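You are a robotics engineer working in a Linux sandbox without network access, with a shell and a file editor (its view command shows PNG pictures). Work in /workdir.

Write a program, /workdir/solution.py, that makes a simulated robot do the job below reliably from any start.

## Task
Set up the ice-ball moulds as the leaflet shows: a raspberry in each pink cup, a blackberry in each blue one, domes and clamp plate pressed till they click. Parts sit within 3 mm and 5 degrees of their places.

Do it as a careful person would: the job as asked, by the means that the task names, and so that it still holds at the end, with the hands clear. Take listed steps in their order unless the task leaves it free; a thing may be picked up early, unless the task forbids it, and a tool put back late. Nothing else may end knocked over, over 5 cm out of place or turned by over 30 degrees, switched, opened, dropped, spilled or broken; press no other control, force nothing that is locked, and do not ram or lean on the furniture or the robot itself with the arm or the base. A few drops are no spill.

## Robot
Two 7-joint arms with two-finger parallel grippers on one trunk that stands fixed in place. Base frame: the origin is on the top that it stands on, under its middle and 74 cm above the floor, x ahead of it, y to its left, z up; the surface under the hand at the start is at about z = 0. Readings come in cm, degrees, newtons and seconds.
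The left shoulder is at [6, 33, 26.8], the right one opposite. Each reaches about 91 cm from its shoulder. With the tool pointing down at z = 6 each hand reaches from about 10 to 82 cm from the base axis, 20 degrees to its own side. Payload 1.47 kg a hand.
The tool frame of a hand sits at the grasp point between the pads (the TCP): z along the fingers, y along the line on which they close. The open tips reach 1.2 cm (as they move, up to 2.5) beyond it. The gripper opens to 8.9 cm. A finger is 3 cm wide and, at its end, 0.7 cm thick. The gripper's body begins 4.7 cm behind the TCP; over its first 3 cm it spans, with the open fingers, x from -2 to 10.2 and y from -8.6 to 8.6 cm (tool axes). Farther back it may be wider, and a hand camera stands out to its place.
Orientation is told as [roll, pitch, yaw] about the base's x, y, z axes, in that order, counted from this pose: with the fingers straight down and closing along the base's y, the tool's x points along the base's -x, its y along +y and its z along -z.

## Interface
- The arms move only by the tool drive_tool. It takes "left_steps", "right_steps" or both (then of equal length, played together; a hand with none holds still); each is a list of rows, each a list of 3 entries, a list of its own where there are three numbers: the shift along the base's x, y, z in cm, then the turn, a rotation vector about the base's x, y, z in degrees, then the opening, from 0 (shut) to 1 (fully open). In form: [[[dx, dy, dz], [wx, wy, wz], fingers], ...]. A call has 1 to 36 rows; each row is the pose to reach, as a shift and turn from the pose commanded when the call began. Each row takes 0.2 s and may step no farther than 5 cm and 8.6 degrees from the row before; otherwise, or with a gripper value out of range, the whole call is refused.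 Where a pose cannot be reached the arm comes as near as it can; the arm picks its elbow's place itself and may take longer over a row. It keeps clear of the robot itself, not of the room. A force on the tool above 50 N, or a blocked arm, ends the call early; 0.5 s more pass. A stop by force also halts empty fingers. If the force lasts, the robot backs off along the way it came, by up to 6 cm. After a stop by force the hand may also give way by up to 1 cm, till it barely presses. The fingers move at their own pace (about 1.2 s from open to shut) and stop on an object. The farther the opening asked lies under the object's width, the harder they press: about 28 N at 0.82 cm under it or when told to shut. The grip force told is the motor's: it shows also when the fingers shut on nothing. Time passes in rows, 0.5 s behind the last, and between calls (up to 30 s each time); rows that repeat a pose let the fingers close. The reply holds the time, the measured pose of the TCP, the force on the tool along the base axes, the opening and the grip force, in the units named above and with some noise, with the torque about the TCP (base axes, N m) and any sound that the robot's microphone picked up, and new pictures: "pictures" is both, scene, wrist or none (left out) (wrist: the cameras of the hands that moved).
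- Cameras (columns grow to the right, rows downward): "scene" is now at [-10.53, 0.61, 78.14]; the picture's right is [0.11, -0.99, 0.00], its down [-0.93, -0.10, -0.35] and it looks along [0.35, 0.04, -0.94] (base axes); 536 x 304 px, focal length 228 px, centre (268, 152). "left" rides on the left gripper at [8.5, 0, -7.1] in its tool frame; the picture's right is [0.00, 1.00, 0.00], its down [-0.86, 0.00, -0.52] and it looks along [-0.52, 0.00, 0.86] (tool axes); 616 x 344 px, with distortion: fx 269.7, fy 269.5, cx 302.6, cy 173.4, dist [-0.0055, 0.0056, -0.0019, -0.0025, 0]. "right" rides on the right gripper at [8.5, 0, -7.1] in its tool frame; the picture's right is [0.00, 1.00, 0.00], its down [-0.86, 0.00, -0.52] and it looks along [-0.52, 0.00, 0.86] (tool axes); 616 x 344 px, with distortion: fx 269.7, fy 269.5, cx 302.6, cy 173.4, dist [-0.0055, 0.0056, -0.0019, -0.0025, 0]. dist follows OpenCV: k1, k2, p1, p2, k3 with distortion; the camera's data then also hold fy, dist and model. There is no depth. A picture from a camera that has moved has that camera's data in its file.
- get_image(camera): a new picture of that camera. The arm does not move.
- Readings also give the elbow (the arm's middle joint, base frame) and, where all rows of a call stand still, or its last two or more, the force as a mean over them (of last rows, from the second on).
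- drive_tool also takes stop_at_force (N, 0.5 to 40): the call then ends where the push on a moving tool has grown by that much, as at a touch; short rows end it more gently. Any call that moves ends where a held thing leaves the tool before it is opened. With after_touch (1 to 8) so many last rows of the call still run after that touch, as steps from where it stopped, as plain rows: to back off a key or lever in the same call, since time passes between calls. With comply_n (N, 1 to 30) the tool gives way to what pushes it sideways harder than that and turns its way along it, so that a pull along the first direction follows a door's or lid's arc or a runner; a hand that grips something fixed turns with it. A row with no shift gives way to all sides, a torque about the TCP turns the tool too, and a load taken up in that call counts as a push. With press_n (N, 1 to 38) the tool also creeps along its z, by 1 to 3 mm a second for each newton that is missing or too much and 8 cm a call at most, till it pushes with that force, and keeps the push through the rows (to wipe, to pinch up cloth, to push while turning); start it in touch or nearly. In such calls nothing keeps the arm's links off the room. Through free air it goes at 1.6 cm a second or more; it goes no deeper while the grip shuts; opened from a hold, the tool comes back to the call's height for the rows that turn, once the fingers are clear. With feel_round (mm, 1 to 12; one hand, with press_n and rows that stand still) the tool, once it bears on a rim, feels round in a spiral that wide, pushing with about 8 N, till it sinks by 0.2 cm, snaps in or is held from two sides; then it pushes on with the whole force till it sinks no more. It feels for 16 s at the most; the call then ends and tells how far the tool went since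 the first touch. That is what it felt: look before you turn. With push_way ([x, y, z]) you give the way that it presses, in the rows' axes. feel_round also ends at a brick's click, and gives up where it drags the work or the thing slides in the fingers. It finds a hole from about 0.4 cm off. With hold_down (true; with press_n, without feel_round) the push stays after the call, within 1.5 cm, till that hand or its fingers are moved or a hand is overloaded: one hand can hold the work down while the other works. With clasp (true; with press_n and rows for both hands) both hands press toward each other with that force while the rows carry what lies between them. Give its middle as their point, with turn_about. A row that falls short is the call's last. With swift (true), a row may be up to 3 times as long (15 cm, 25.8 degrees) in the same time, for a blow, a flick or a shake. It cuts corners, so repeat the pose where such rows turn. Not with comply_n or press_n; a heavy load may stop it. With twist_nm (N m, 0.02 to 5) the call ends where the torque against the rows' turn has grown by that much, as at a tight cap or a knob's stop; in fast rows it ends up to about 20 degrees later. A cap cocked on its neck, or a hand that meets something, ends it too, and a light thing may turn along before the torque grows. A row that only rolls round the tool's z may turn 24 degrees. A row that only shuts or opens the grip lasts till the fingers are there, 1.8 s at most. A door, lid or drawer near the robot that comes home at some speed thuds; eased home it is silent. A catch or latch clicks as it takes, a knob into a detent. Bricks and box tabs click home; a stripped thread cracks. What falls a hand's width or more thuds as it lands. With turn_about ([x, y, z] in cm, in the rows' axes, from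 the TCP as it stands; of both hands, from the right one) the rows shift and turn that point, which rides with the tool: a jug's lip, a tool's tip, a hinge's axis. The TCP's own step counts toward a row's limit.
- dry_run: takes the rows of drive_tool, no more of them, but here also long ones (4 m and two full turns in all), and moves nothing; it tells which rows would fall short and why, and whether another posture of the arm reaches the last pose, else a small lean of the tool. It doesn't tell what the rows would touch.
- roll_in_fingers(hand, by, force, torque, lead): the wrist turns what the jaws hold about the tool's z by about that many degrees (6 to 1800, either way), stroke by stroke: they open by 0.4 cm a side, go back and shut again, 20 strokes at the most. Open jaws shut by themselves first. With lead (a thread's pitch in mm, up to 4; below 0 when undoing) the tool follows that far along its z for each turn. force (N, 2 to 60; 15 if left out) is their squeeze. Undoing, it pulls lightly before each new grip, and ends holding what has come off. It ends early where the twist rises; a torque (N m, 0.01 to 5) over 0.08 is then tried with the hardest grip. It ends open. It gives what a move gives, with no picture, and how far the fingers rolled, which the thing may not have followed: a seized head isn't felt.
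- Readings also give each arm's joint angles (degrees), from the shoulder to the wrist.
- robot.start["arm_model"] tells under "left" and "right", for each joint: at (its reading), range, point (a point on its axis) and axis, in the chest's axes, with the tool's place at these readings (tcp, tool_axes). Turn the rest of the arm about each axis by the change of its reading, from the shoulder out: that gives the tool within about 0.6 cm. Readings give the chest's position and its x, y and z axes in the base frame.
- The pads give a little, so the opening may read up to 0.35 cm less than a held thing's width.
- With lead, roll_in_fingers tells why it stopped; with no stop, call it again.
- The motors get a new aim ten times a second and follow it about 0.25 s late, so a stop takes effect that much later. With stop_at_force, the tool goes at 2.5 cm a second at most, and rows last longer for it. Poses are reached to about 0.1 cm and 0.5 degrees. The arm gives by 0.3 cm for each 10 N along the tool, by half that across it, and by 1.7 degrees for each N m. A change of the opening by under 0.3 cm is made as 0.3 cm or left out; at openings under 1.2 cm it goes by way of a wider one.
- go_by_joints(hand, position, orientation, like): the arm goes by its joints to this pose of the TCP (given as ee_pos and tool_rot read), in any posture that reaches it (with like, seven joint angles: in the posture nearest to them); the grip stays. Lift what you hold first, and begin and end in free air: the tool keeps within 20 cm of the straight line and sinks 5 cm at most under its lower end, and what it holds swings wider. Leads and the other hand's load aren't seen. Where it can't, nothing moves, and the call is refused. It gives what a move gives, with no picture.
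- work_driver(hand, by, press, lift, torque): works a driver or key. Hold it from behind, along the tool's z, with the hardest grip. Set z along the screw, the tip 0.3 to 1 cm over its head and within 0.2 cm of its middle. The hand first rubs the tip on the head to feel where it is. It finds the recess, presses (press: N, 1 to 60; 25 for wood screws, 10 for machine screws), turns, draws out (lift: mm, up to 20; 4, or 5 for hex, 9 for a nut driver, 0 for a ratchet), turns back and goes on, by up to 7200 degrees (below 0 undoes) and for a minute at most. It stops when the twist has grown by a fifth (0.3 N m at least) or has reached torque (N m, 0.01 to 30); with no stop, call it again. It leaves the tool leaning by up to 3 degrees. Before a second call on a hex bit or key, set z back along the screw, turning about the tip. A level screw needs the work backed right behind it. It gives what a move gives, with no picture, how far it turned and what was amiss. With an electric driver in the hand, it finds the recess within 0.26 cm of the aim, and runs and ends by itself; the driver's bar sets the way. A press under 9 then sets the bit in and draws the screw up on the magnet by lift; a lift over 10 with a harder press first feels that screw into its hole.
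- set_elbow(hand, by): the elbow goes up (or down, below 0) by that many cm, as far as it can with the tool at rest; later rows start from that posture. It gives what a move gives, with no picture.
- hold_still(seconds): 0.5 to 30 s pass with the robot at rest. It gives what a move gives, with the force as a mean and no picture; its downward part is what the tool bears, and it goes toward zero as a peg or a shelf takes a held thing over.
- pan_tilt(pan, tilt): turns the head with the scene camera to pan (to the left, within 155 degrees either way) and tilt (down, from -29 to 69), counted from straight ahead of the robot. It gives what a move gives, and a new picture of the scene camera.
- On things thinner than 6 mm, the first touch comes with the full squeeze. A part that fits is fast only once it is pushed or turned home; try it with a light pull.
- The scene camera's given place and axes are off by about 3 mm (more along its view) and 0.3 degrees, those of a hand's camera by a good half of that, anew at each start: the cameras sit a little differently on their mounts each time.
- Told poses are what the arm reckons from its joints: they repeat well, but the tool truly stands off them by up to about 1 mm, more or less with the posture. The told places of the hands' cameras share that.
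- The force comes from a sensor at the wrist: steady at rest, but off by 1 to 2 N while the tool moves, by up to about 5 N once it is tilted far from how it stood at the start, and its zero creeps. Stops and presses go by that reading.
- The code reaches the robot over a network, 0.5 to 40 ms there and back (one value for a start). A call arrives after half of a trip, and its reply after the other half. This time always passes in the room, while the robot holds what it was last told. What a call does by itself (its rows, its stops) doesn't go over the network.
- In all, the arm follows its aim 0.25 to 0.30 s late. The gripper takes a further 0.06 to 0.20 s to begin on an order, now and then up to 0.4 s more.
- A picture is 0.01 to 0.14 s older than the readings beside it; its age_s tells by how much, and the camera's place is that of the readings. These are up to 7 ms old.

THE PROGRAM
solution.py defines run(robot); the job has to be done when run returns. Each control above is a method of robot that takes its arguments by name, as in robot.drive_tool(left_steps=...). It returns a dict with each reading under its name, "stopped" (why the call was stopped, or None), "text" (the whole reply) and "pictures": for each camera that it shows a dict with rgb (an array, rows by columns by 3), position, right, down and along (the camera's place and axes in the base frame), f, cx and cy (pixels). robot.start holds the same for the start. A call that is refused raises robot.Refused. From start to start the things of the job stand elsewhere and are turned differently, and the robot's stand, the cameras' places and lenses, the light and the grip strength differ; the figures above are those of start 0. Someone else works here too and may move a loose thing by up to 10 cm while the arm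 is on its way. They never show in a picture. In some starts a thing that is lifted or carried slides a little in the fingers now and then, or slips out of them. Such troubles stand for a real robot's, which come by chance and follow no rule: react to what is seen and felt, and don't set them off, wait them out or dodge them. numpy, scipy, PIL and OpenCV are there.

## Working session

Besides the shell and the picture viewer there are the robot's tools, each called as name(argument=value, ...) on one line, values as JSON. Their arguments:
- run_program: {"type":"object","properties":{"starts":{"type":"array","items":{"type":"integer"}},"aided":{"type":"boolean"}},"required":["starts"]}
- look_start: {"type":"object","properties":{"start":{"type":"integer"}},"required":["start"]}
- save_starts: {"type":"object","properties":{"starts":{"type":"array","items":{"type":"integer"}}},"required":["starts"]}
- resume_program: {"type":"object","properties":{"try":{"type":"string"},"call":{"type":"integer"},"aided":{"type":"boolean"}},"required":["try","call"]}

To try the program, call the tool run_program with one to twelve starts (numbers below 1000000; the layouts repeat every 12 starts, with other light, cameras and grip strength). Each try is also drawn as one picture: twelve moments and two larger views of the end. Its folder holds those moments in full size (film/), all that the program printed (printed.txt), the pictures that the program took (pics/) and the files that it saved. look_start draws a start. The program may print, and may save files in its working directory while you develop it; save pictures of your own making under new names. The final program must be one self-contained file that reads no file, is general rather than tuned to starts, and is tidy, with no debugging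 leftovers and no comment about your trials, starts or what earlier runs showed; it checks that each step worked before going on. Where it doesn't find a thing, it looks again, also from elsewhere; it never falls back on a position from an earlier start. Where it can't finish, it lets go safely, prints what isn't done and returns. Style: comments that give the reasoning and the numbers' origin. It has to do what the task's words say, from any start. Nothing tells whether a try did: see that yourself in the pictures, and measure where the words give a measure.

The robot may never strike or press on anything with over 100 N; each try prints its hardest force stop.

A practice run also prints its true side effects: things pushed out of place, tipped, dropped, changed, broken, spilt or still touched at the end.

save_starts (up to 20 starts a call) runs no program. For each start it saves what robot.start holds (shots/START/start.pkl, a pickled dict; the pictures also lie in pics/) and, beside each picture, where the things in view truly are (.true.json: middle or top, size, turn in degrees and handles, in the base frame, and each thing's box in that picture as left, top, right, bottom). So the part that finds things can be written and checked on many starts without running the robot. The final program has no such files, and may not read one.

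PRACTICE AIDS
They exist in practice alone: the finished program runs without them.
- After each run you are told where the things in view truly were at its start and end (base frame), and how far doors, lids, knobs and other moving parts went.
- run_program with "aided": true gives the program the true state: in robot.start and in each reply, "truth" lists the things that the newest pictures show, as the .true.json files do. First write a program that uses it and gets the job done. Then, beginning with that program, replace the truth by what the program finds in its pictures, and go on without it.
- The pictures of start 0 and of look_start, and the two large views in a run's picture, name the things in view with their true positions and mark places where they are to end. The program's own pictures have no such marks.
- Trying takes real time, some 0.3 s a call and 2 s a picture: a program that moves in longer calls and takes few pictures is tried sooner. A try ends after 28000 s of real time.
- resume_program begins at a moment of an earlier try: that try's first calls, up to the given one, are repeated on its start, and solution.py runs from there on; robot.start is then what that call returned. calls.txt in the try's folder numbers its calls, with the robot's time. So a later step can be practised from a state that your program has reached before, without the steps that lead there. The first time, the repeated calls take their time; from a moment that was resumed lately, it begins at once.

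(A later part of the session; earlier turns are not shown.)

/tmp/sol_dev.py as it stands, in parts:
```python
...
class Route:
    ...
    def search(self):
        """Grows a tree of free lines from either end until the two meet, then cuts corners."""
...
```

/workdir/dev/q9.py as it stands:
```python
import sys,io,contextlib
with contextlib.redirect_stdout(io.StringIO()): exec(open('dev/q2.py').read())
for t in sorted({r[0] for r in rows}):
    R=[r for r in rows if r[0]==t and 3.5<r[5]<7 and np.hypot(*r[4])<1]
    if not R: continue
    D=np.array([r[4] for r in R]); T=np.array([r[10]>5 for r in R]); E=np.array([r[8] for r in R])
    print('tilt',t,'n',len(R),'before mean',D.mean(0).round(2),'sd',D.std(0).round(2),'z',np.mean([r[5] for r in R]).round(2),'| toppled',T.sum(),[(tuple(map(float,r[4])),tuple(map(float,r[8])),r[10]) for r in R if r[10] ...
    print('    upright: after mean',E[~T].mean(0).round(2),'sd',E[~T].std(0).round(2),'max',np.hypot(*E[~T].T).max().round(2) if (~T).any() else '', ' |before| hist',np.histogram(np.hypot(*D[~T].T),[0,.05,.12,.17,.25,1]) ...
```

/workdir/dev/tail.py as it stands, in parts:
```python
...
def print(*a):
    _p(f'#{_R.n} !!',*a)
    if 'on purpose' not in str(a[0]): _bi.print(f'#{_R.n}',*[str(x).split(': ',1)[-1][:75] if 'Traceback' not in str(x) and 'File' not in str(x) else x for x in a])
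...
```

run_program(starts=[96,102,109,110,111,112,113,115,116,117,118,119], aided=true)

```text
start 96: the program ran to its end; ended at 740 s after 418 calls; force stops 0; side effects: none; picture: runs/054_start96/film.png
truly, at the start (base frame, cm): white mould tray middle [19.7, 9.5, 3.5], turned -84.0 degrees; pink mould cup middle [1.9, 20.1, 1.8], turned -62.0 degrees; pink mould cup middle [20.9, 28.3, 1.8], turned 10.0 degrees; large blackberry middle [29.0, 47.2, 1.6], turned 32.0 degrees; blue mould cup middle [36.2, 32.5, 1.8], turned -79.0 degrees; large blackberry middle [27.1, 52.0, 1.6], turned 82.0 degrees; frosted dome middle [15.3, -6.0, 2.3], turned -106.0 degrees; frosted dome middle [0.9, -9.8, 2.3], turned -123.0 degrees; frosted dome middle [27.1, -12.2, 2.3], turned 45.0 degrees; frosted dome middle [40.0, -11.6, 2.3], turned -178.0 degrees; teal clamp plate middle [32.7, -28.3, 1.7], turned -114.0 degrees; leaflet middle [54.6, 17.9, 13.3], turned -92.0 degrees; square berry dish middle [25.6, 48.7, 0.5], turned -68.0 degrees
truly, at the end (base frame, cm): white mould tray middle [19.5, 9.5, 3.5], turned -84.0 degrees; pink mould cup middle [14.9, 13.4, 2.2], turned -43.0 degrees; large raspberry middle [14.9, 13.4, 2.3], turned 58.0 degrees; pink mould cup middle [24.2, 5.6, 2.2], turned 33.0 degrees; large raspberry middle [24.2, 5.6, 2.3], turned 6.0 degrees; blue mould cup middle [15.7, 4.9, 2.2], turned 138.0 degrees; large blackberry middle [23.3, 14.3, 2.3], turned -7.0 degrees; blue mould cup middle [23.3, 14.3, 2.2], turned 32.0 degrees; large blackberry middle [15.6, 4.9, 2.3], turned 179.0 degrees; frosted dome middle [14.9, 13.4, 5.6], turned -130.0 degrees; frosted dome middle [15.7, 4.9, 5.6], turned 152.0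 degrees; frosted dome middle [24.2, 5.6, 5.6], turned 66.0 degrees; frosted dome middle [23.3, 14.3, 5.6], turned -128.0 degrees; teal clamp plate middle [19.5, 9.5, 7.7], turned 5.0 degrees; walnut sleeve middle [23.1, -75.5, 2.1], turned -90.0 degrees; walnut sleeve middle [17.1, -75.5, 2.1], turned -90.0 degrees
#293 the dome does not go down into its place
#418 END t=740 cpu 47

start 102: the program ran to its end; ended at 677 s after 394 calls; force stops 0; side effects: none; picture: runs/054_start102/film.png
truly, at the start (base frame, cm): white mould tray middle [35.3, 14.4, 3.5], turned -39.0 degrees; pink mould cup middle [24.0, 31.7, 1.8], turned 105.0 degrees; large raspberry middle [53.6, 55.0, 1.6], turned -155.0 degrees; pink mould cup middle [54.3, 32.0, 1.8], turned -63.0 degrees; large raspberry middle [48.9, 52.7, 1.6], turned -105.0 degrees; blue mould cup middle [47.4, 25.3, 1.8], turned 67.0 degrees; large blackberry middle [51.1, 48.0, 1.6], turned -55.0 degrees; blue mould cup middle [31.7, 38.6, 1.8], turned -74.0 degrees; large blackberry middle [55.8, 50.3, 1.6], turned -5.0 degrees; frosted dome middle [14.5, -4.8, 2.3], turned 53.0 degrees; frosted dome middle [12.6, 22.4, 2.3], turned 156.0 degrees; frosted dome middle [1.5, 13.8, 2.3], turned -21.0 degrees; frosted dome middle [21.6, 2.4, 2.3], turned 110.0 degrees; teal clamp plate middle [5.4, -13.7, 1.7], turned -54.0 degrees; square berry dish middle [52.4, 51.5, 0.5], turned -155.0 degrees; leaflet middle [60.9, 4.8, 13.3], turned -124.0 degrees
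truly, at the end (base frame, cm): white mould tray middle [35.3, 14.4, 3.5], turned -39.0 degrees; pink mould cup middle [34.7, 20.5, 2.2], turned -158.0 degrees; pink mould cup middle [36.1, 8.4, 2.2], turned -146.0 degrees; large raspberry middle [36.1, 8.3, 2.3], turned 172.0 degrees; blue mould cup middle [41.4, 15.1, 2.2], turned 74.0 degrees; large blackberry middle [41.4, 15.0, 2.3], turned -63.0 degrees; blue mould cup middle [29.3, 13.7, 2.2], turned 157.0 degrees; frosted dome middle [41.4, 15.1, 5.6], turned 106.0 degrees; frosted dome middle [29.3, 13.7, 5.6], turned 133.0 degrees; frosted dome middle [34.7, 20.5, 5.6], turned 31.0 degrees; frosted dome middle [36.1, 8.4, 5.6], turned 131.0 degrees; teal clamp plate middle [35.3, 14.4, 7.7], turned -39.0 degrees
#85 the blue cup is not between the fingers
#90 the blue cup is not where it was seen
#394 END t=677 cpu 52

start 109: the simulator could not run this start; take another

start 110: the program ran to its end; ended at 837 s after 445 calls; force stops 0; side effects: none; picture: runs/054_start110/film.png
truly, at the start (base frame, cm): white mould tray middle [23.9, 5.4, 3.5], turned -96.0 degrees; pink mould cup middle [17.5, 21.4, 1.8], turned 161.0 degrees; pink mould cup middle [36.4, 30.9, 1.8], turned -80.0 degrees; large blackberry middle [36.4, 42.5, 1.6], turned 32.0 degrees; blue mould cup middle [42.3, 17.8, 1.8], turned -123.0 degrees; frosted dome middle [27.7, -8.9, 2.3], turned -86.0 degrees; frosted dome middle [29.6, -23.5, 2.3], turned 72.0 degrees; frosted dome middle [40.6, -20.1, 2.3], turned -94.0 degrees; frosted dome middle [38.9, -4.0, 2.3], turned -178.0 degrees; teal clamp plate middle [34.3, -39.7, 1.7], turned 116.0 degrees; square berry dish middle [33.0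, 43.9, 0.5], turned -68.0 degrees; leaflet middle [61.8, 14.8, 13.3], turned -102.0 degrees
truly, at the end (base frame, cm): white mould tray middle [22.2, 7.1, 3.5], turned -108.0 degrees; pink mould cup middle [19.4, 12.5, 2.2], turned 23.0 degrees; pink mould cup middle [25.0, 1.7, 2.2], turned -140.0 degrees; blue mould cup middle [16.7, 4.3, 2.2], turned 67.0 degrees; blue mould cup middle [27.6, 9.9, 2.2], turned -152.0 degrees; frosted dome middle [19.4, 12.5, 5.6], turned -59.0 degrees; frosted dome middle [16.7, 4.3, 5.6], turned 175.0 degrees; frosted dome middle [25.0, 1.7, 5.6], turned 164.0 degrees; teal clamp plate middle [22.2, 7.1, 7.7], turned 163.0 degrees
#49 the tray is not to be seen under the hand
#68 the tray is not to be seen under the hand
#75 the tray is not to be seen under the hand
#98 the blue cup does not go down into its place
#114 the blue cup is not between the fingers
#119 the blue cup is not where it was seen
#445 END t=837 cpu 59

start 111: the program ran to its end; ended at 681 s after 384 calls; force stops 0; side effects: none; picture: runs/054_start111/film.png
truly, at the start (base frame, cm): white mould tray middle [35.2, -18.2, 3.5], turned -47.0 degrees; pink mould cup middle [18.0, -10.7, 1.8], turned 40.0 degrees; large raspberry middle [5.8, 13.6, 1.6], turned -12.0 degrees; pink mould cup middle [10.6, -5.1, 1.8], turned -141.0 degrees; large raspberry middle [10.8, 12.5, 1.6], turned 38.0 degrees; blue mould cup middle [15.9, -26.4, 1.8], turned 48.0 degrees; large blackberry middle [11.9, 17.6, 1.6], turned 88.0 degrees; blue mould cup middle [23.3, 3.1, 1.8], turned -129.0 degrees; large blackberry middle [6.9, 18.7, 1.6], turned 138.0 degrees; frosted dome middle [64.4, -30.9, 2.3], turned 125.0 degrees; frosted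 dome middle [28.4, -32.3, 2.3], turned -53.0 degrees; frosted dome middle [48.0, -31.6, 2.3], turned 158.0 degrees; frosted dome middle [60.8, -49.3, 2.3], turned -49.0 degrees; teal clamp plate middle [45.5, -62.9, 1.7], turned -90.0 degrees; leaflet middle [60.9, -1.7, 13.3], turned -52.0 degrees
truly, at the end (base frame, cm): white mould tray middle [35.2, -18.1, 3.5], turned -48.0 degrees; pink mould cup middle [41.3, -18.3, 2.2], turned 99.0 degrees; large raspberry middle [29.3, -17.8, 2.3], turned -76.0 degrees; pink mould cup middle [29.2, -17.8, 2.2], turned 78.0 degrees; large raspberry middle [41.2, -18.3, 2.3], turned -84.0 degrees; blue mould cup middle [35.0, -24.3, 2.2], turned -59.0 degrees; large blackberry middle [35.6, -12.1, 2.3], turned 26.0 degrees; blue mould cup middle [35.6, -12.1, 2.2], turned -56.0 degrees; large blackberry middle [34.9, -24.3, 2.3], turned -45.0 degrees; frosted dome middle [35.6, -12.1, 5.6], turned 159.0 degrees; frosted dome middle [35.0, -24.3, 5.6], turned -41.0 degrees; frosted dome middle [41.3, -18.3, 5.6], turned -175.0 degrees; frosted dome middle [29.2, -17.8, 5.6], turned 68.0 degrees; teal clamp plate middle [35.2, -18.1, 7.7], turned -47.0 degrees
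#65 the left arm was stopped on its way: stopped (left hand): the held thing le
#384 END t=681 cpu 54

start 112: the program ran to its end; ended at 651 s after 379 calls; force stops 0; side effects: none; picture: runs/054_start112/film.png
truly, at the start (base frame, cm): white mould tray middle [29.0, 16.1, 3.5], turned 91.0 degrees; pink mould cup middle [39.6, 47.8, 1.8], turned -86.0 degrees; large raspberry middle [23.5, 53.8, 1.6], turned -86.0 degrees; pink mould cup middle [28.2, 66.0, 1.8], turned -92.0 degrees; large raspberry middle [23.9, 48.6, 1.6], turned -36.0 degrees; blue mould cup middle [11.7, 46.5, 1.8], turned 89.0 degrees; large blackberry middle [29.1, 49.0, 1.6], turned 14.0 degrees; blue mould cup middle [34.4, 31.1, 1.8], turned -92.0 degrees; large blackberry middle [28.7, 54.2, 1.6], turned 64.0 degrees; frosted dome middle [12.6, -20.8, 2.3], turned 73.0 degrees; frosted dome middle [23.8, -2.2, 2.3], turned -101.0 degrees; frosted dome middle [21.8, -17.8, 2.3], turned 46.0 degrees; frosted dome middle [41.8, -1.8, 2.3], turned 3.0 degrees; teal clamp plate middle [36.4, -24.1, 1.7], turned -114.0 degrees; leaflet middle [58.4, 27.7, 13.3], turned -98.0 degrees
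truly, at the end (base frame, cm): white mould tray middle [29.1, 16.1, 3.5], turned 91.0 degrees; pink mould cup middle [24.8, 20.2, 2.2], turned -26.0 degrees; pink mould cup middle [33.5, 11.9, 2.2], turned -150.0 degrees; large raspberry middle [33.4, 12.0, 2.3], turned -86.0 degrees; blue mould cup middle [25.0, 11.6, 2.2], turned 17.0 degrees; large blackberry middle [33.3, 20.4, 2.3], turned 67.0 degrees; blue mould cup middle [33.4, 20.5, 2.2], turned 30.0 degrees; frosted dome middle [25.0, 11.6, 5.6], turned -31.0 degrees; frosted dome middle [33.5, 11.9, 5.6], turned -69.0 degrees; frosted dome middle [24.8, 20.2, 5.6], turned -143.0 degrees; frosted dome middle [33.4, 20.5, 5.6], turned 34.0 degrees; teal clamp plate middle [29.1, 16.1, 7.7], turned -88.0 degrees; walnut sleeve middle [22.1, -70.5, 2.1], turned -90.0 degrees; walnut sleeve middle [28.1, -70.5, 2.1], turned -90.0 degrees
#13 the pink cup is not between the fingers
#18 the pink cup is not where it was seen
#379 END t=651 cpu 48

start 113: the program ran to its end; ended at 787 s after 440 calls; force stops 0; side effects: none; picture: runs/054_start113/film.png
truly, at the start (base frame, cm): white mould tray middle [29.7, -16.6, 3.5], turned -45.0 degrees; pink mould cup middle [14.8, -25.2, 1.8], turned 5.0 degrees; large raspberry middle [7.1, 14.1, 1.6], turned -44.0 degrees; pink mould cup middle [2.6, -12.0, 1.8], turned -49.0 degrees; blue mould cup middle [12.0, -6.5, 1.8], turned 52.0 degrees; blue mould cup middle [23.8, -2.9, 1.8], turned -52.0 degrees; large blackberry middle [10.8, 17.8, 1.6], turned 106.0 degrees; frosted dome middle [35.7, -31.9, 2.3], turned -115.0 degrees; frosted dome middle [25.1, -44.6, 2.3], turned 150.0 degrees; frosted dome middle [48.1, -32.3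, 2.3], turned 147.0 degrees; frosted dome middle [53.5, -25.4, 2.3], turned 34.0 degrees; teal clamp plate middle [52.7, -54.7, 1.7], turned -80.0 degrees; leaflet middle [52.5, 5.0, 13.3], turned -36.0 degrees
truly, at the end (base frame, cm): white mould tray middle [29.6, -16.8, 3.5], turned -45.0 degrees; pink mould cup middle [23.6, -16.8, 2.2], turned 37.0 degrees; large raspberry middle [35.7, -16.8, 2.3], turned 108.0 degrees; pink mould cup middle [35.7, -16.8, 2.2], turned 12.0 degrees; large raspberry middle [23.6, -16.8, 2.3], turned -41.0 degrees; blue mould cup middle [29.6, -22.9, 2.2], turned 52.0 degrees; large blackberry middle [29.6, -23.0, 2.3], turned -83.0 degrees; blue mould cup middle [29.7, -10.7, 2.2], turned 21.0 degrees; large blackberry middle [29.7, -10.7, 2.3], turned 94.0 degrees; frosted dome middle [23.6, -16.8, 5.6], turned -145.0 degrees; frosted dome middle [29.6, -22.9, 5.6], turned 164.0 degrees; frosted dome middle [35.7, -16.8, 5.6], turned 176.0 degrees; frosted dome middle [29.7, -10.7, 5.6], turned 63.0 degrees; teal clamp plate middle [29.6, -16.8, 7.7], turned -45.0 degrees
#380 the dome does not go down into its place
#440 END t=787 cpu 53

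start 115: the program ran to its end; ended at 642 s after 380 calls; force stops 0; side effects: none; picture: runs/054_start115/film.png
truly, at the start (base frame, cm): white mould tray middle [29.0, -7.6, 3.5], turned 79.0 degrees; pink mould cup middle [18.8, 36.1, 1.8], turned -120.0 degrees; pink mould cup middle [11.2, -11.0, 1.8], turned -77.0 degrees; blue mould cup middle [49.3, 8.8, 1.8], turned -68.0 degrees; blue mould cup middle [3.4, 20.4, 1.8], turned -121.0 degrees; frosted dome middle [25.7, -24.6, 2.3], turned 120.0 degrees; frosted dome middle [35.6, -23.8, 2.3], turned 171.0 degrees; frosted dome middle [36.2, -51.8, 2.3], turned -36.0 degrees; teal clamp plate middle [17.5, -56.3, 1.7], turned 130.0 degrees; leaflet middle [59.1, -24.1, 13.3], turned -69.0 degrees; square berry dish middle [26.6, 21.5, 0.5], turned -90.0 degrees
truly, at the end (base frame, cm): white mould tray middle [29.0, -7.6, 3.5], turned 79.0 degrees; pink mould cup middle [25.7, -2.5, 2.2], turned 18.0 degrees; large raspberry middle [32.4, -12.5, 2.3], turned 135.0 degrees; pink mould cup middle [32.4, -12.6, 2.2], turned -44.0 degrees; large raspberry middle [25.7, -2.5, 2.3], turned -66.0 degrees; blue mould cup middle [34.2, -4.2, 2.2], turned -78.0 degrees; large blackberry middle [24.0, -11.1, 2.3], turned 44.0 degrees; blue mould cup middle [24.0, -11.1, 2.2], turned -30.0 degrees; large blackberry middle [34.1, -4.2, 2.3], turned 35.0 degrees; frosted dome middle [25.7, -2.5, 5.6], turned 155.0 degrees; frosted dome middle [24.0, -11.1, 5.6], turned -148.0 degrees; frosted dome middle [34.2, -4.2, 5.6], turned -155.0 degrees; frosted dome middle [32.4, -12.6, 5.6], turned -2.0 degrees; teal clamp plate middle [29.0, -7.6, 7.7], turned -101.0 degrees
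#380 END t=642 cpu 44

start 116: the program ran to its end; ended at 672 s after 388 calls; force stops 0; side effects: none; picture: runs/054_start116/film.png
truly, at the start (base frame, cm): white mould tray middle [37.2, 15.3, 3.5], turned -49.0 degrees; large raspberry middle [55.2, 49.6, 1.6], turned -135.0 degrees; pink mould cup middle [28.9, 33.7, 1.8], turned 108.0 degrees; large raspberry middle [51.5, 45.9, 1.6], turned -85.0 degrees; blue mould cup middle [62.0, 36.4, 1.8], turned -100.0 degrees; large blackberry middle [55.2, 42.2, 1.6], turned -35.0 degrees; blue mould cup middle [43.7, 34.7, 1.8], turned 10.0 degrees; large blackberry middle [58.9, 45.9, 1.6], turned 15.0 degrees; frosted dome middle [17.5, 5.8, 2.3], turned -114.0 degrees; frosted dome middle [11.2, 15.4, 2.3], turned 59.0 degrees; frosted dome middle [25.5, -3.6, 2.3], turned -30.0 degrees; frosted dome middle [23.3, 26.2, 2.3], turned 146.0 degrees; teal clamp plate middle [10.3, -15.0, 1.7], turned -79.0 degrees; leaflet middle [54.5, 0.4, 13.3], turned -132.0 degrees; square berry dish middle [55.2, 45.9, 0.5], turned -135.0 degrees
truly, at the end (base frame, cm): white mould tray middle [37.2, 15.3, 3.5], turned -49.0 degrees; pink mould cup middle [36.8, 9.2, 2.2], turned 36.0 degrees; pink mould cup middle [37.6, 21.5, 2.2], turned -166.0 degrees; large raspberry middle [36.8, 9.3, 2.3], turned 179.0 degrees; blue mould cup middle [31.2, 15.9, 2.2], turned 135.0 degrees; large blackberry middle [43.3, 14.9, 2.3], turned -70.0 degrees; blue mould cup middle [43.3, 14.8, 2.2], turned 4.0 degrees; frosted dome middle [43.3, 14.8, 5.6], turned -73.0 degrees; frosted dome middle [31.2, 15.9, 5.6], turned 70.0 degrees; frosted dome middle [36.8, 9.2, 5.6], turned -3.0 degrees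; frosted dome middle [37.6, 21.5, 5.6], turned 157.0 degrees; teal clamp plate middle [37.2, 15.3, 7.7], turned -49.0 degrees
#307 the dome is not where it was seen
#325 the dome is not where it was seen
#388 END t=672 cpu 55

start 117: the program ran to its end; ended at 864 s after 461 calls; force stops 0; side effects: none; picture: runs/054_start117/film.png
truly, at the start (base frame, cm): white mould tray middle [24.6, -9.6, 3.5], turned -52.0 degrees; pink mould cup middle [9.4, 15.5, 1.8], turned -77.0 degrees; large raspberry middle [-7.1, 12.8, 1.6], turned -45.0 degrees; pink mould cup middle [11.9, 3.0, 1.8], turned 21.0 degrees; large raspberry middle [-3.5, 9.1, 1.6], turned 5.0 degrees; large blackberry middle [0.2, 12.8, 1.6], turned 55.0 degrees; blue mould cup middle [-9.5, 26.5, 1.8], turned 36.0 degrees; large blackberry middle [-3.5, 16.5, 1.6], turned 105.0 degrees; frosted dome middle [13.8, -23.1, 2.3], turned 134.0 degrees; frosted dome middle [39.5, -32.2, 2.3], turned 122.0 degrees; frosted dome middle [41.2, -48.3, 2.3], turned 105.0 degrees; frosted dome middle [33.6, -23.0, 2.3], turned -73.0 degrees; teal clamp plate middle [64.6, -35.2, 1.7], turned 11.0 degrees; leaflet middle [52.3, 2.4, 13.3], turned -36.0 degrees
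truly, at the end (base frame, cm): white mould tray middle [22.8, -10.3, 3.5], turned -62.0 degrees; pink mould cup middle [28.7, -12.0, 2.2], turned 129.0 degrees; large raspberry middle [28.7, -12.0, 2.3], turned 116.0 degrees; pink mould cup middle [17.1, -8.5, 2.2], turned 81.0 degrees; large raspberry middle [17.2, -8.5, 2.3], turned 50.0 degrees; blue mould cup middle [21.1, -16.0, 2.2], turned -76.0 degrees; large blackberry middle [21.1, -16.0, 2.3], turned 12.0 degrees; blue mould cup middle [24.6, -4.3, 2.2], turned -12.0 degrees; frosted dome middle [21.1, -16.0, 5.6], turned 146.0 degrees; frosted dome middle [28.7, -12.0, 5.6], turned 90.0 degrees; frosted dome middle [24.6, -4.3, 5.6], turned 178.0 degrees; frosted dome middle [17.1, -8.5, 5.6], turned -120.0 degrees; teal clamp plate middle [22.8, -10.2, 7.7], turned -62.0 degrees
#28 the pink cup is not between the fingers
#36 the pink cup is not where it was seen
#90 the blue cup does not go down into its place
#107 no free way was found for the right arm
#113 the blue cup is not in the fingers
#257 no free way was found for the right arm
#461 END t=864 cpu 87

start 118: the program ran to its end; ended at 663 s after 397 calls; force stops 0; side effects: none; picture: runs/054_start118/film.png
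truly, at the start (base frame, cm): white mould tray middle [32.2, -14.8, 3.5], turned 88.0 degrees; pink mould cup middle [29.0, 1.0, 1.8], turned 139.0 degrees; pink mould cup middle [17.6, 4.9, 1.8], turned -122.0 degrees; blue mould cup middle [43.1, 17.0, 1.8], turned -92.0 degrees; blue mould cup middle [13.0, 16.0, 1.8], turned -164.0 degrees; frosted dome middle [15.7, -21.4, 2.3], turned 19.0 degrees; frosted dome middle [44.4, -31.6, 2.3], turned 3.0 degrees; frosted dome middle [26.2, -29.7, 2.3], turned -59.0 degrees; leaflet middle [62.6, -18.8, 13.3], turned -101.0 degrees; square berry dish middle [26.2, 24.8, 0.5], turned -89.0 degrees
truly, at the end (base frame, cm): white mould tray middle [32.2, -14.8, 3.5], turned 88.0 degrees; pink mould cup middle [28.1, -10.3, 2.2], turned 47.0 degrees; large raspberry middle [36.4, -19.2, 2.3], turned 138.0 degrees; pink mould cup middle [36.5, -19.2, 2.2], turned -109.0 degrees; large raspberry middle [28.2, -10.4, 2.3], turned 20.0 degrees; blue mould cup middle [36.7, -10.6, 2.2], turned -19.0 degrees; large blackberry middle [27.8, -19.1, 2.3], turned -84.0 degrees; blue mould cup middle [27.8, -19.1, 2.2], turned 150.0 degrees; large blackberry middle [36.7, -10.6, 2.3], turned -77.0 degrees; frosted dome middle [27.8, -19.1, 5.6], turned -72.0 degrees; frosted dome middle [36.5, -19.2, 5.6], turned -29.0 degrees; frosted dome middle [36.7, -10.6, 5.6], turned -60.0 degrees; frosted dome middle [28.1, -10.3, 5.6], turned -16.0 degrees; teal clamp plate middle [32.2, -14.8, 7.7], turned 88.0 degrees
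#397 END t=663 cpu 47

start 119: the program ran to its end; ended at 628 s after 372 calls; force stops 0; side effects: none; picture: runs/054_start119/film.png
truly, at the start (base frame, cm): white mould tray middle [42.5, 17.9, 3.5], turned 131.0 degrees; pink mould cup middle [36.4, 38.7, 1.8], turned -127.0 degrees; large raspberry middle [59.9, 48.6, 1.6], turned -158.0 degrees; pink mould cup middle [39.5, 62.0, 1.8], turned 30.0 degrees; large raspberry middle [55.1, 46.7, 1.6], turned -108.0 degrees; blue mould cup middle [57.5, 25.8, 1.8], turned 31.0 degrees; large blackberry middle [57.1, 41.9, 1.6], turned -58.0 degrees; blue mould cup middle [41.5, 51.1, 1.8], turned -151.0 degrees; large blackberry middle [61.9, 43.8, 1.6], turned -8.0 degrees; frosted dome middle [26.7, 23.5, 2.3], turned 54.0 degrees; frosted dome middle [15.7, 18.1, 2.3], turned -139.0 degrees; frosted dome middle [27.6, 6.5, 2.3], turned -105.0 degrees; frosted dome middle [20.8, -8.8, 2.3], turned -97.0 degrees; teal clamp plate middle [1.0, -16.5, 1.7], turned -52.0 degrees; leaflet middle [57.3, -2.4, 13.3], turned -143.0 degrees; square berry dish middle [58.5, 45.3, 0.5], turned -158.0 degrees
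truly, at the end (base frame, cm): white mould tray middle [42.5, 17.9, 3.5], turned 131.0 degrees; pink mould cup middle [42.2, 11.9, 2.2], turned 124.0 degrees; pink mould cup middle [43.1, 24.0, 2.2], turned 12.0 degrees; large raspberry middle [42.2, 11.9, 2.3], turned 176.0 degrees; blue mould cup middle [36.6, 18.4, 2.2], turned -79.0 degrees; large blackberry middle [48.6, 17.5, 2.3], turned -89.0 degrees; blue mould cup middle [48.7, 17.4, 2.2], turned 175.0 degrees; frosted dome middle [43.1, 24.0, 5.6], turned 36.0 degrees; frosted dome middle [36.6, 18.4, 5.6], turned -53.0 degrees; frosted dome middle [42.2, 11.9, 5.6], turned -94.0 degrees; frosted dome middle [48.7, 17.4, 5.6], turned -41.0 degrees; teal clamp plate middle [42.5, 17.9, 7.7], turned 41.0 degrees
#372 END t=628 cpu 41
```

```bash
cd /workdir; python3 dev/q9.py 054 2>/dev/null; python3 dev/q11.py 054 | wc -l; grep -h POSTURE runs/054_*/detail.txt | cut -c1-200; sed -n 1,75p runs/054_start110/detail.txt | cut -c1-190
```

```text
tilt 35 n 36 before mean [0.01 0.02] sd [0.09 0.08] z 4.92 | toppled 0 []
    upright: after mean [0.01 0.  ] sd [0.05 0.05] max 0.14  |before| hist [ 3 17 12  4  0]  toppled [0 0 0 0 0]
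tilt 45 n 7 before mean [-0.04  0.01] sd [0.1  0.12] z 4.93 | toppled 0 []
    upright: after mean [-0.03  0.03] sd [0.07 0.05] max 0.14  |before| hist [0 2 2 3 0]  toppled [0 0 0 0 0]
tilt 55 n 1 before mean [-0.1  0. ] sd [0. 0.] z 4.9 | toppled 0 []
    upright: after mean [ 0.  -0.1] sd [0. 0.] max 0.1  |before| hist [0 1 0 0 0]  toppled [0 0 0 0 0]
0
   #65 go_by  [12.94, -8.42, 13.76] F [0.4, -0.2, 0.3] w 4.89 stopped=stopped (left hand): the held thing left the tool POSTURE off 21cm like [ 71.  10.  -4. 107. -16.  61. -92.] by [ 6. -2.  8. 13. 1
   #22 go_by  [36.66, 9.09, 13.06] F [0.5, 0.5, -1.5] w 5.8 POSTURE off 5cm like [ 46.  -0.  -2. 134. -14.  57. -42.] by [-37.   0.  37.  -0.   0.   0.   0.]
   #93 go_by  [16.06, 5.02, 13.25] F [0.1, -0.1, 0.1] w 5.8 POSTURE off 7cm like [  41.    1.   -4.  145. -135.  -45.   53.] by [-50.  -0.  50.   0.  -0.   0.  -0.]
     #0 fit fingers 0.95 s23 d[ 0.22 -0.18 -0.44] 
     #0 fit fingers 0.93 s24 d[-0.11 -0.08  0.04] 
     #2 fit tray 0.90 s2 d[-0.13  0.04  0.  ] dyaw 5.5 err [ 0.03 -0.25  0.05] yaw 0.3
     #2 fit tray 0.89 s2 d[ 0.09 -0.01  0.  ] dyaw -0.2 err [ 0.12 -0.26  0.05] yaw 0.1
     #7 fit tray 0.87 s2 d[0.27 0.08 0.  ] dyaw -0.1 err [ 0.3  -0.17  0.05] yaw 0.2
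     #7 fit tray 0.91 s2 d[-0.08 -0.09  0.  ] dyaw -0.3 err [-0.05 -0.34  0.05] yaw 0.0
     #8 fit tray 0.89 s2 d[0.04 0.01 0.  ] dyaw -0.1 err [ 0.07 -0.24  0.05] yaw 0.1
     #11 fit tray 0.49 s4 d[ 0.09 -0.02  0.  ] dyaw -0.4 err [ 0.12 -0.27  0.05] yaw -0.1
  #11 survey done; missing [] [('clamp plate', 34.5, -39.7, 0.72, 1.6), ('blue cup', 42.3, 18.3, 0.83, 0.4), ('dome', 40.6, -20.2, 0.84, 0.4), ('dome', 29.5, -23.6, 0.85, 1.4), ('dome', 38.6
#11 t=22 === pink cup [4.3 4.3 0.4]
  #11 choose left [36.5 31.2  0. ] score 0.50 cost 0.2 tilt -15 [  3.  -7.   0. 140.   1.  62.   2.] err [0.07 0.28 0.  ]
     #14 fit tray 0.34 s7 d[-0.03  0.16  0.  ] dyaw -0.4 err [-0.   -0.09  0.05] yaw -0.1
     #14 fit pink cup 0.76 s12 d[-0.57 -0.14  0.  ] err [ 0.08 -0.02  0.  ]
     #17 fit pink cup 0.57 s19 d[-0.23 -0.04  0.  ] err [-0.15 -0.06  0.  ]
     #18 closed ask 4.86 5.74 27.6 True
     #21 fit tray 0.63 s11 d[-0.    0.22  0.  ] dyaw -0.2 err [ 0.03 -0.03  0.05] yaw 0.1
     #21 inhand true-believed (tool) [-0.03  0.06 -0.  ] tilt 0
     #24 fit tray 0.61 s14 d[-0.    0.03  0.  ] dyaw -0.2 err [ 0.03 -0.    0.05] yaw -0.0
     #24 inhand true-believed (tool) [-0.05  0.   -0.03] tilt 0
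   #26 drive  [27.77, 0.58, 4.2] F [-0.6, 0.2, 1.1] w 5.74 stopped=stopped in row 16 (left hand): touch; the 
     #26 gentle pink cup True over -0.01
     #30 seated pink cup True shown 1.00 colour 1.00
     #30 fit tray 0.62 s11 d[-0.02 -0.03  0.  ] dyaw -0.1 err [ 0.   -0.03  0.05] yaw -0.2
#30 t=60 === blue cup [-4.3  4.3  0.4]
  #30 choose left [42.3 17.8  0. ] score 0.73 cost 0.1 tilt 0 [ 23.  -6.   0. 141.   0.  44.  -7.] err [0.03 0.01 0.  ]
     #33 fit tray 0.40 s8 d[-0.06 -0.1   0.  ] dyaw -0.0 err [-0.06 -0.13  0.05] yaw -0.2
     #33 fit tray 0.39 s8 d[ 1.03 -0.59  0.  ] dyaw -6.1 err [-0.07 -0.16  0.05] yaw -0.1
     #33 fit blue cup 0.82 s12 d[ 0.01 -0.03  0.  ] err [-0.05  0.05  0.  ]
     #36 fit blue cup 0.49 s19 d[-0.11  0.04  0.  ] err [-0.15  0.09  0.  ]
     #37 closed ask 4.86 5.8 24.7 True
     #40 fit tray 0.49 s11 d[ 0.04 -0.08  0.  ] dyaw 0.3 err [ 0.04 -0.12  0.05] yaw 0.2
     #40 inhand true-believed (tool) [-0.07 -0.01  1.19] tilt 1
     #43 fit tray 0.42 s15 d[-0.05  0.    0.  ] dyaw -0.5 err [-0.01 -0.11  0.05] yaw -0.4
     #43 inhand true-believed (tool) [-0.03  0.    1.24] tilt 0
   #45 drive  [28.65, 9.1, 5.38] F [-0.4, 0.7, 0.4] w 5.8 stopped=stopped in row 4 (left hand): touch; the c
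     #45 gentle blue cup True over 1.54
   #46 drive  [28.64, 9.11, 5.35] F [-0.5, 0.5, -0.1] w 5.8 stopped=stopped in row 2 (left hand): touch; the c
     #46 gentle blue cup True over 1.51
   #47 drive 8 [28.47, 9.46, 4.91] F [1.1, -0.9, 5.4] w 5.8 FEEL [-0.18, 0.37, -0.13]
     #49 fit tray 0.34 s15 d[-0.46  0.47  0.  ] dyaw -2.6 err [ 0.04 -0.04  0.05] yaw 0.0
     #49 fit tray 0.39 s15 d[0.44 0.87 0.  ] dyaw -9.1 err [ 0.03 -0.02  0.05] yaw -0.1
#49 !! blue cup: the tray is not to be seen under the hand
     #51 fit tray 0.88 s2 d[-0.37  0.28  0.  ] dyaw -3.4 err [ 0.12 -0.24  0.05] yaw -0.7
  #51 survey done; missing ['blue cup'] [('clamp plate', 34.5, -39.7, 0.72, 1.6), ('dome', 40.6, -20.2, 0.84, 0.4), ('dome', 29.5, -23.6, 0.85, 1.4), ('dome', 38.6, -4.2, 0.84, 1.5), ('blue 
     #53 fit tray 0.51 s11 d[-0.13  0.08  0.  ] dyaw 0.6 err [-0.01 -0.16  0.05] yaw -0.2
     #53 inhand true-believed (tool) [-0.01 -0.04  1.11] tilt 0
     #56 fit tray 0.43 s14 d[-0.02  0.02  0.  ] dyaw 0.1 err [-0.03 -0.14  0.05] yaw -0.1
     #56 inhand true-believed (tool) [-0.02 -0.05  1.04] tilt 0
   #58 drive  [28.32, 9.22, 4.94] F [-0.5, 0.1, 1.1] w 5.8 stopped=stopped in row 7 (left hand): touch; the c
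     #58 gentle blue cup True over 1.10
   #59 drive  [28.31, 9.23, 4.94] F [-0.7, 0.1, 1.1] w 5.8 stopped=stopped in row 2 (left hand): touch; the c
     #59 gentle blue cup True over 1.10
   #60 drive 8 [28.09, 9.49, 4.79] F [-2.8, -6.4, 9.0] w 5.8 FEEL [-0.26, 0.27, -0.14]
     #62 fit tray 0.44 s14 d[-0.34  0.63  0.  ] dyaw -1.6 err [ 0.03 -0.01  0.05] yaw 0.3
     #62 inhand true-believed (tool) [-0.06  0.03  0.87] tilt 1
   #64 drive  [28.01, 9.7, 4.75] F [-0.4, 0.0, 0.8] w 5.8 stopped=stopped in row 9 (left hand): touch; the c
     #64 gentle blue cup True over 0.91
   #65 drive  [28.01, 9.7, 4.75] F [-0.4, -0.3, 0.8] w 5.8 stopped=stopped in row 2 (left hand): touch; the c
     #65 gentle blue cup True over 0.91
   #66 drive 8 [27.93, 9.91, 4.64] F [-5.3, 0.8, 8.4] w 5.8 FEEL [-0.06, 0.23, -0.12]
     #68 fit tray 0.39 s14 d[-0.34  0.14  0.  ] dyaw -2.6 err [-0.01 -0.26  0.05] yaw 0.7
#68 !! blue cup: the tray is not to be seen under the hand
     #70 fit tray 0.93 s2 d[-0.18  0.09  0.  ] dyaw -3.1 err [ 0.15 -0.32  0.05] yaw 0.1
  #70 survey done; missing ['blue cup'] [('clamp plate', 34.5, -39.7, 0.72, 1.6), ('dome', 40.6, -20.2, 0.84, 0.4), ('dome', 29.5, -23.6, 0.85, 1.4), ('dome', 38.6, -4.2, 0.84, 1.5), ('blue 
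     #72 fit tray 0.49 s11 d[-0.07  0.27  0.  ] dyaw 0.3 err [ 0.08 -0.04  0.05] yaw 0.5
     #72 inhand true-believed (tool) [-0.18 -0.03  0.8 ] tilt 0
     #75 fit tray 0.37 s14 d[-0.09 -0.18  0.  ] dyaw -0.3 err [-0.02 -0.23  0.05] yaw 0.2
#75 !! blue cup: the tray is not to be seen under the hand
     #77 fit tray 0.90 s2 d[ 0.07 -0.26  0.  ] dyaw -0.2 err [ 0.14 -0.3   0.05] yaw 0.3
  #77 survey done; missing ['blue cup'] [('clamp plate', 34.5, -39.7, 0.72, 1.6), ('dome', 40.6, -20.2, 0.84, 0.4), ('dome', 29.5, -23.6, 0.85, 1.4), ('dome', 38.6, -4.2, 0.84, 1.5), ('blue 
     #79 fit tray 0.59 s11 d[-0.2   0.29  0.  ] dyaw -0.3 err [-0.06 -0.02  0.05] yaw -0.0
     #79 inhand true-believed (tool) [-0.08 -0.05  0.82] tilt 0
     #82 fit tray 0.52 s14 d[-0.03 -0.01  0.  ] dyaw 0.1 err [-0.09 -0.02  0.05] yaw 0.1
     #82 inhand true-believed (tool) [-0.1   0.02  0.82] tilt 0
   #84 drive  [27.82, 9.8, 4.63] F [-0.1, 0.1, 1.1] w 5.8 stopped=stopped in row 10 (left hand): touch; the 
```

```bash
cd /workdir; mkdir -p dev/src_054; cp src/*.py dev/src_054/; cat > dev/i1.py <<'E'
import glob,re,sys,numpy as np
rows=[];fits=[]
for run in sorted(g for a in sys.argv[1:] for g in glob.glob(f'runs/{a}_*')):
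    kind=None; first=None
    for l in open(run+'/detail.txt'):
        m=re.search(r'=== (\w+ ?[a-z]*)',l)
        if m: kind=m[1].strip()
        m=re.search(r'#(\d+) inhand true-believed \(tool\) \[(.*)\] tilt (\d+)',l)
        if m: rows.append((run[5:],int(m[1]),kind,np.array(m[2].split(),float),int(m[3])))
        m=re.search(r'#(\d+) fit tray (\S+) s(\d+) d\[(.*?)\].* err \[(.*?)\] yaw (\S+)',l)
        if m and int(m[3])>9: fits.append((run[5:],int(m[1]),float(m[2]),np.hypot(*np.array(m[5].split(),float)[:2]),abs(float(m[6])),kind))
for k in('cup','dome','plate','berry'):
    R=[r for r in rows if k in r[2] and np.linalg.norm(r[3])<4]; z=np.array([r[3][2] for r in R])
    print(k,len(R),np.histogram(z,[-9,-.3,.15,.3,.5,.8,1.1,9])[0])
    seen=set()
    for r in R:
        if (np.linalg.norm(r[3])>.45 or r[4]>4 and k!='berry') and r[0] not in seen and k!='berry': seen.add(r[0]); print('   ',*r)
F=np.array([f[2:5] for f in fits])
for a,b in((.3,.33),(.33,.36),(.36,.4),(.4,.45),(.45,.5),(.5,.6),(.6,1.1)):
    m=(F[:,0]>=a)&(F[:,0]<b); print(a,b,m.sum(),np.histogram(F[m,1],[0,.12,.2,.3,.5,99])[0])
E
python3 dev/i1.py 034 035 037 045 051 053 054; grep -h "not to be seen under" runs/0{34,35,37,45,51,53,54}_*/detail.txt | wc -l
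```

```text
cup 681 [  0 649  11   2   5  11   3]
    034_start28 67 pink cup [ 0.46 -0.01 -0.11] 1
    034_start29 28 pink cup [0.45 0.04 0.23] 0
    035_start37 84 pink cup [ 0.46 -0.03 -0.07] 5
    037_start55 75 pink cup [ 0.22 -0.    0.85] 2
    045_start69 157 blue cup [ 0.05 -0.01  0.05] 180
    053_start96 45 blue cup [0.27 0.06 0.73] 0
    054_start110 40 blue cup [-0.07 -0.01  1.19] 1
    054_start117 71 blue cup [0.27 0.01 0.97] 1
dome 650 [  0 628   1   6  15   0   0]
    034_start28 277 dome [0.11 0.02 0.47] 0
    035_start36 298 dome [ 0.16 -0.04  0.61] 2
    037_start52 279 dome [-0.08  0.03  0.68] 1
    053_start105 285 dome [0.02 0.1  0.72] 1
    054_start113 364 dome [-0.26  0.05  0.51] 0
    054_start96 280 dome [-0.02 -0.03  0.59] 0
plate 165 [  0 128  37   0   0   0   0]
berry 702 [ 16 667  17   0   2   0   0]
0.3 0.33 2 [1 1 0 0 0]
0.33 0.36 5 [2 2 0 0 1]
0.36 0.4 21 [14  4  2  0  1]
0.4 0.45 39 [31  8  0  0  0]
0.45 0.5 48 [29 15  4  0  0]
0.5 0.6 424 [330  75  19   0   0]
0.6 1.1 2834 [2325  453   52    4    0]
8
```

```bash
cd /workdir; sed -n 1,40p dev/logs.py; cat dev/inh.py | head -30; python3 - <<'E'
import glob,re
from collections import Counter
C=Counter()
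for run in sorted(g for a in '034 035 037 045 051 053 054'.split() for g in glob.glob(f'/workdir/runs/{a}_*')):
    for blk in re.split(r'\n#\d+ t=\d+ === ',open(run+'/detail.txt').read())[1:]:
        k=blk.split(' [')[0].split()[-1]
        for g in blk.split('choose')[1:]:
            n=g.count('FEEL')
            if n: C[k,n,'does not go down' in g]+=1
for k in sorted(C): print(k,C[k])
E
```

```text
exec(open('dev/t7.py').read().split("if __name__")[0])
def load(run):
    L=pickle.load(open(f'/workdir/runs/{run}/log.pkl','rb')); return L
def full(rep):
    rep=dict(rep); rep['pictures']={c:dict(p,rgb=cv2.imdecode(p['rgb'],1)) for c,p in rep.get('pictures',{}).items()}; return rep
def hand_of(kw): return kw.get('hand') or ('left' if 'left_steps' in kw else 'right')
def show(L,a,b):
    for n in range(a,b+1):
        name,kw,r=L[n]
        if isinstance(r,str): print(n,name,'REFUSED',r); continue
        h=hand_of(kw); rows=kw.get(h+'_steps')
        print(n,name[:5],h[0],f"t{r.get('time_s',0):.1f}",(f'rows {len(rows)} d{np.round(rows[-1][0],2)} ask {rows[-1][2]*8.88:.2f}' if rows else ''),{k:v for k,v in kw.items() if k not in(h+'_steps','hand','like','position','orientation')},'->',r.get(h+'_ee_pos'),'F',r.get(h+'_ft_force'),'w',r.get(h+'_gripper_width'),r.get(h+'_finger_force'),r.get('heard',''),(r.get('stopped') or '')[:70])
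def pics(L,ns,cols=3,scale=1,crop=None):
    ims=[]
    for n in ns:
        for c,p in L[n][2].get('pictures',{}).items():
            im=np.ascontiguousarray(cv2.imdecode(p['rgb'],1)[...,::-1])
            if crop: im=np.ascontiguousarray(im[crop[1]:crop[3],crop[0]:crop[2]])
            cv2.putText(im,f'{n}{c[0]}',(4,14),0,0.5,(0,255,255),1); ims.append(im)
    mont(ims,'view/a.png',cols,scale)
def truth_things(rep):
    return [(t,Thing(NAMES[t['name']],np.r_[t['centre'][:2],t['centre'][2]-t['size'][2]/2],rz(t['yaw']))) for t in rep.get('truth',[]) if t['name'] in NAMES]
if __name__=='__main__' and len(sys.argv)>2:
    L=load(sys.argv[1])
    if sys.argv[2]=='show': show(L,int(sys.argv[3]),int(sys.argv[4]))
    if sys.argv[2]=='pics': pics(L,[int(a) for a in sys.argv[5:]],int(sys.argv[3]),float(sys.argv[4]))
import re,sys
for run in sys.argv[1:]:
    print('==',run); cur=None; rows=[]
    import os
    f=f'runs/{run}/detail.txt'; f=f if os.path.exists(f) else f'runs/{run}/printed.txt'
    for l in open(f):
        if '===' in l: kind=l.split('=== ')[1].split(' [')[0]
        if 'choose' in l: tilt=re.search(r'tilt (\d+)',l)[1]
        if 'closed ask' in l: cur=[f'{kind[:5]} t{tilt}']; rows.append(cur)
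        m=re.search(r'#(\d+) inhand.*\[(.*)\] tilt (\d+)',l)
        if m and cur: cur.append((int(m[1]),[float(x) for x in m[2].split()],int(m[3])))
        if ('touch' in l or 'left the' in l) and cur: cur.append('T' if 'touch' in l else 'LEFT')
    for r in rows:
        v=[x for x in r[1:] if not isinstance(x,str)]
        if r[0][:5] in('raspb','black') and all(max(map(abs,x[1]))<.3 for x in v): continue
        if any(max(map(abs,x[1]))>.2 or x[2]>1 for x in v) or 'LEFT' in r or r.count('T')>1:
            print(' ',r[0],*[x if isinstance(x,str) else f'#{x[0]}({x[1][0]:.2f},{x[1][2]:.2f},{x[2]})' for x in r[1:9]])
('cup', 1, False) 22
('cup', 2, False) 1
('cup', 3, True) 1
('cup', 6, True) 1
('dome', 1, False) 4
('dome', 2, False) 1
('dome', 3, True) 4
```

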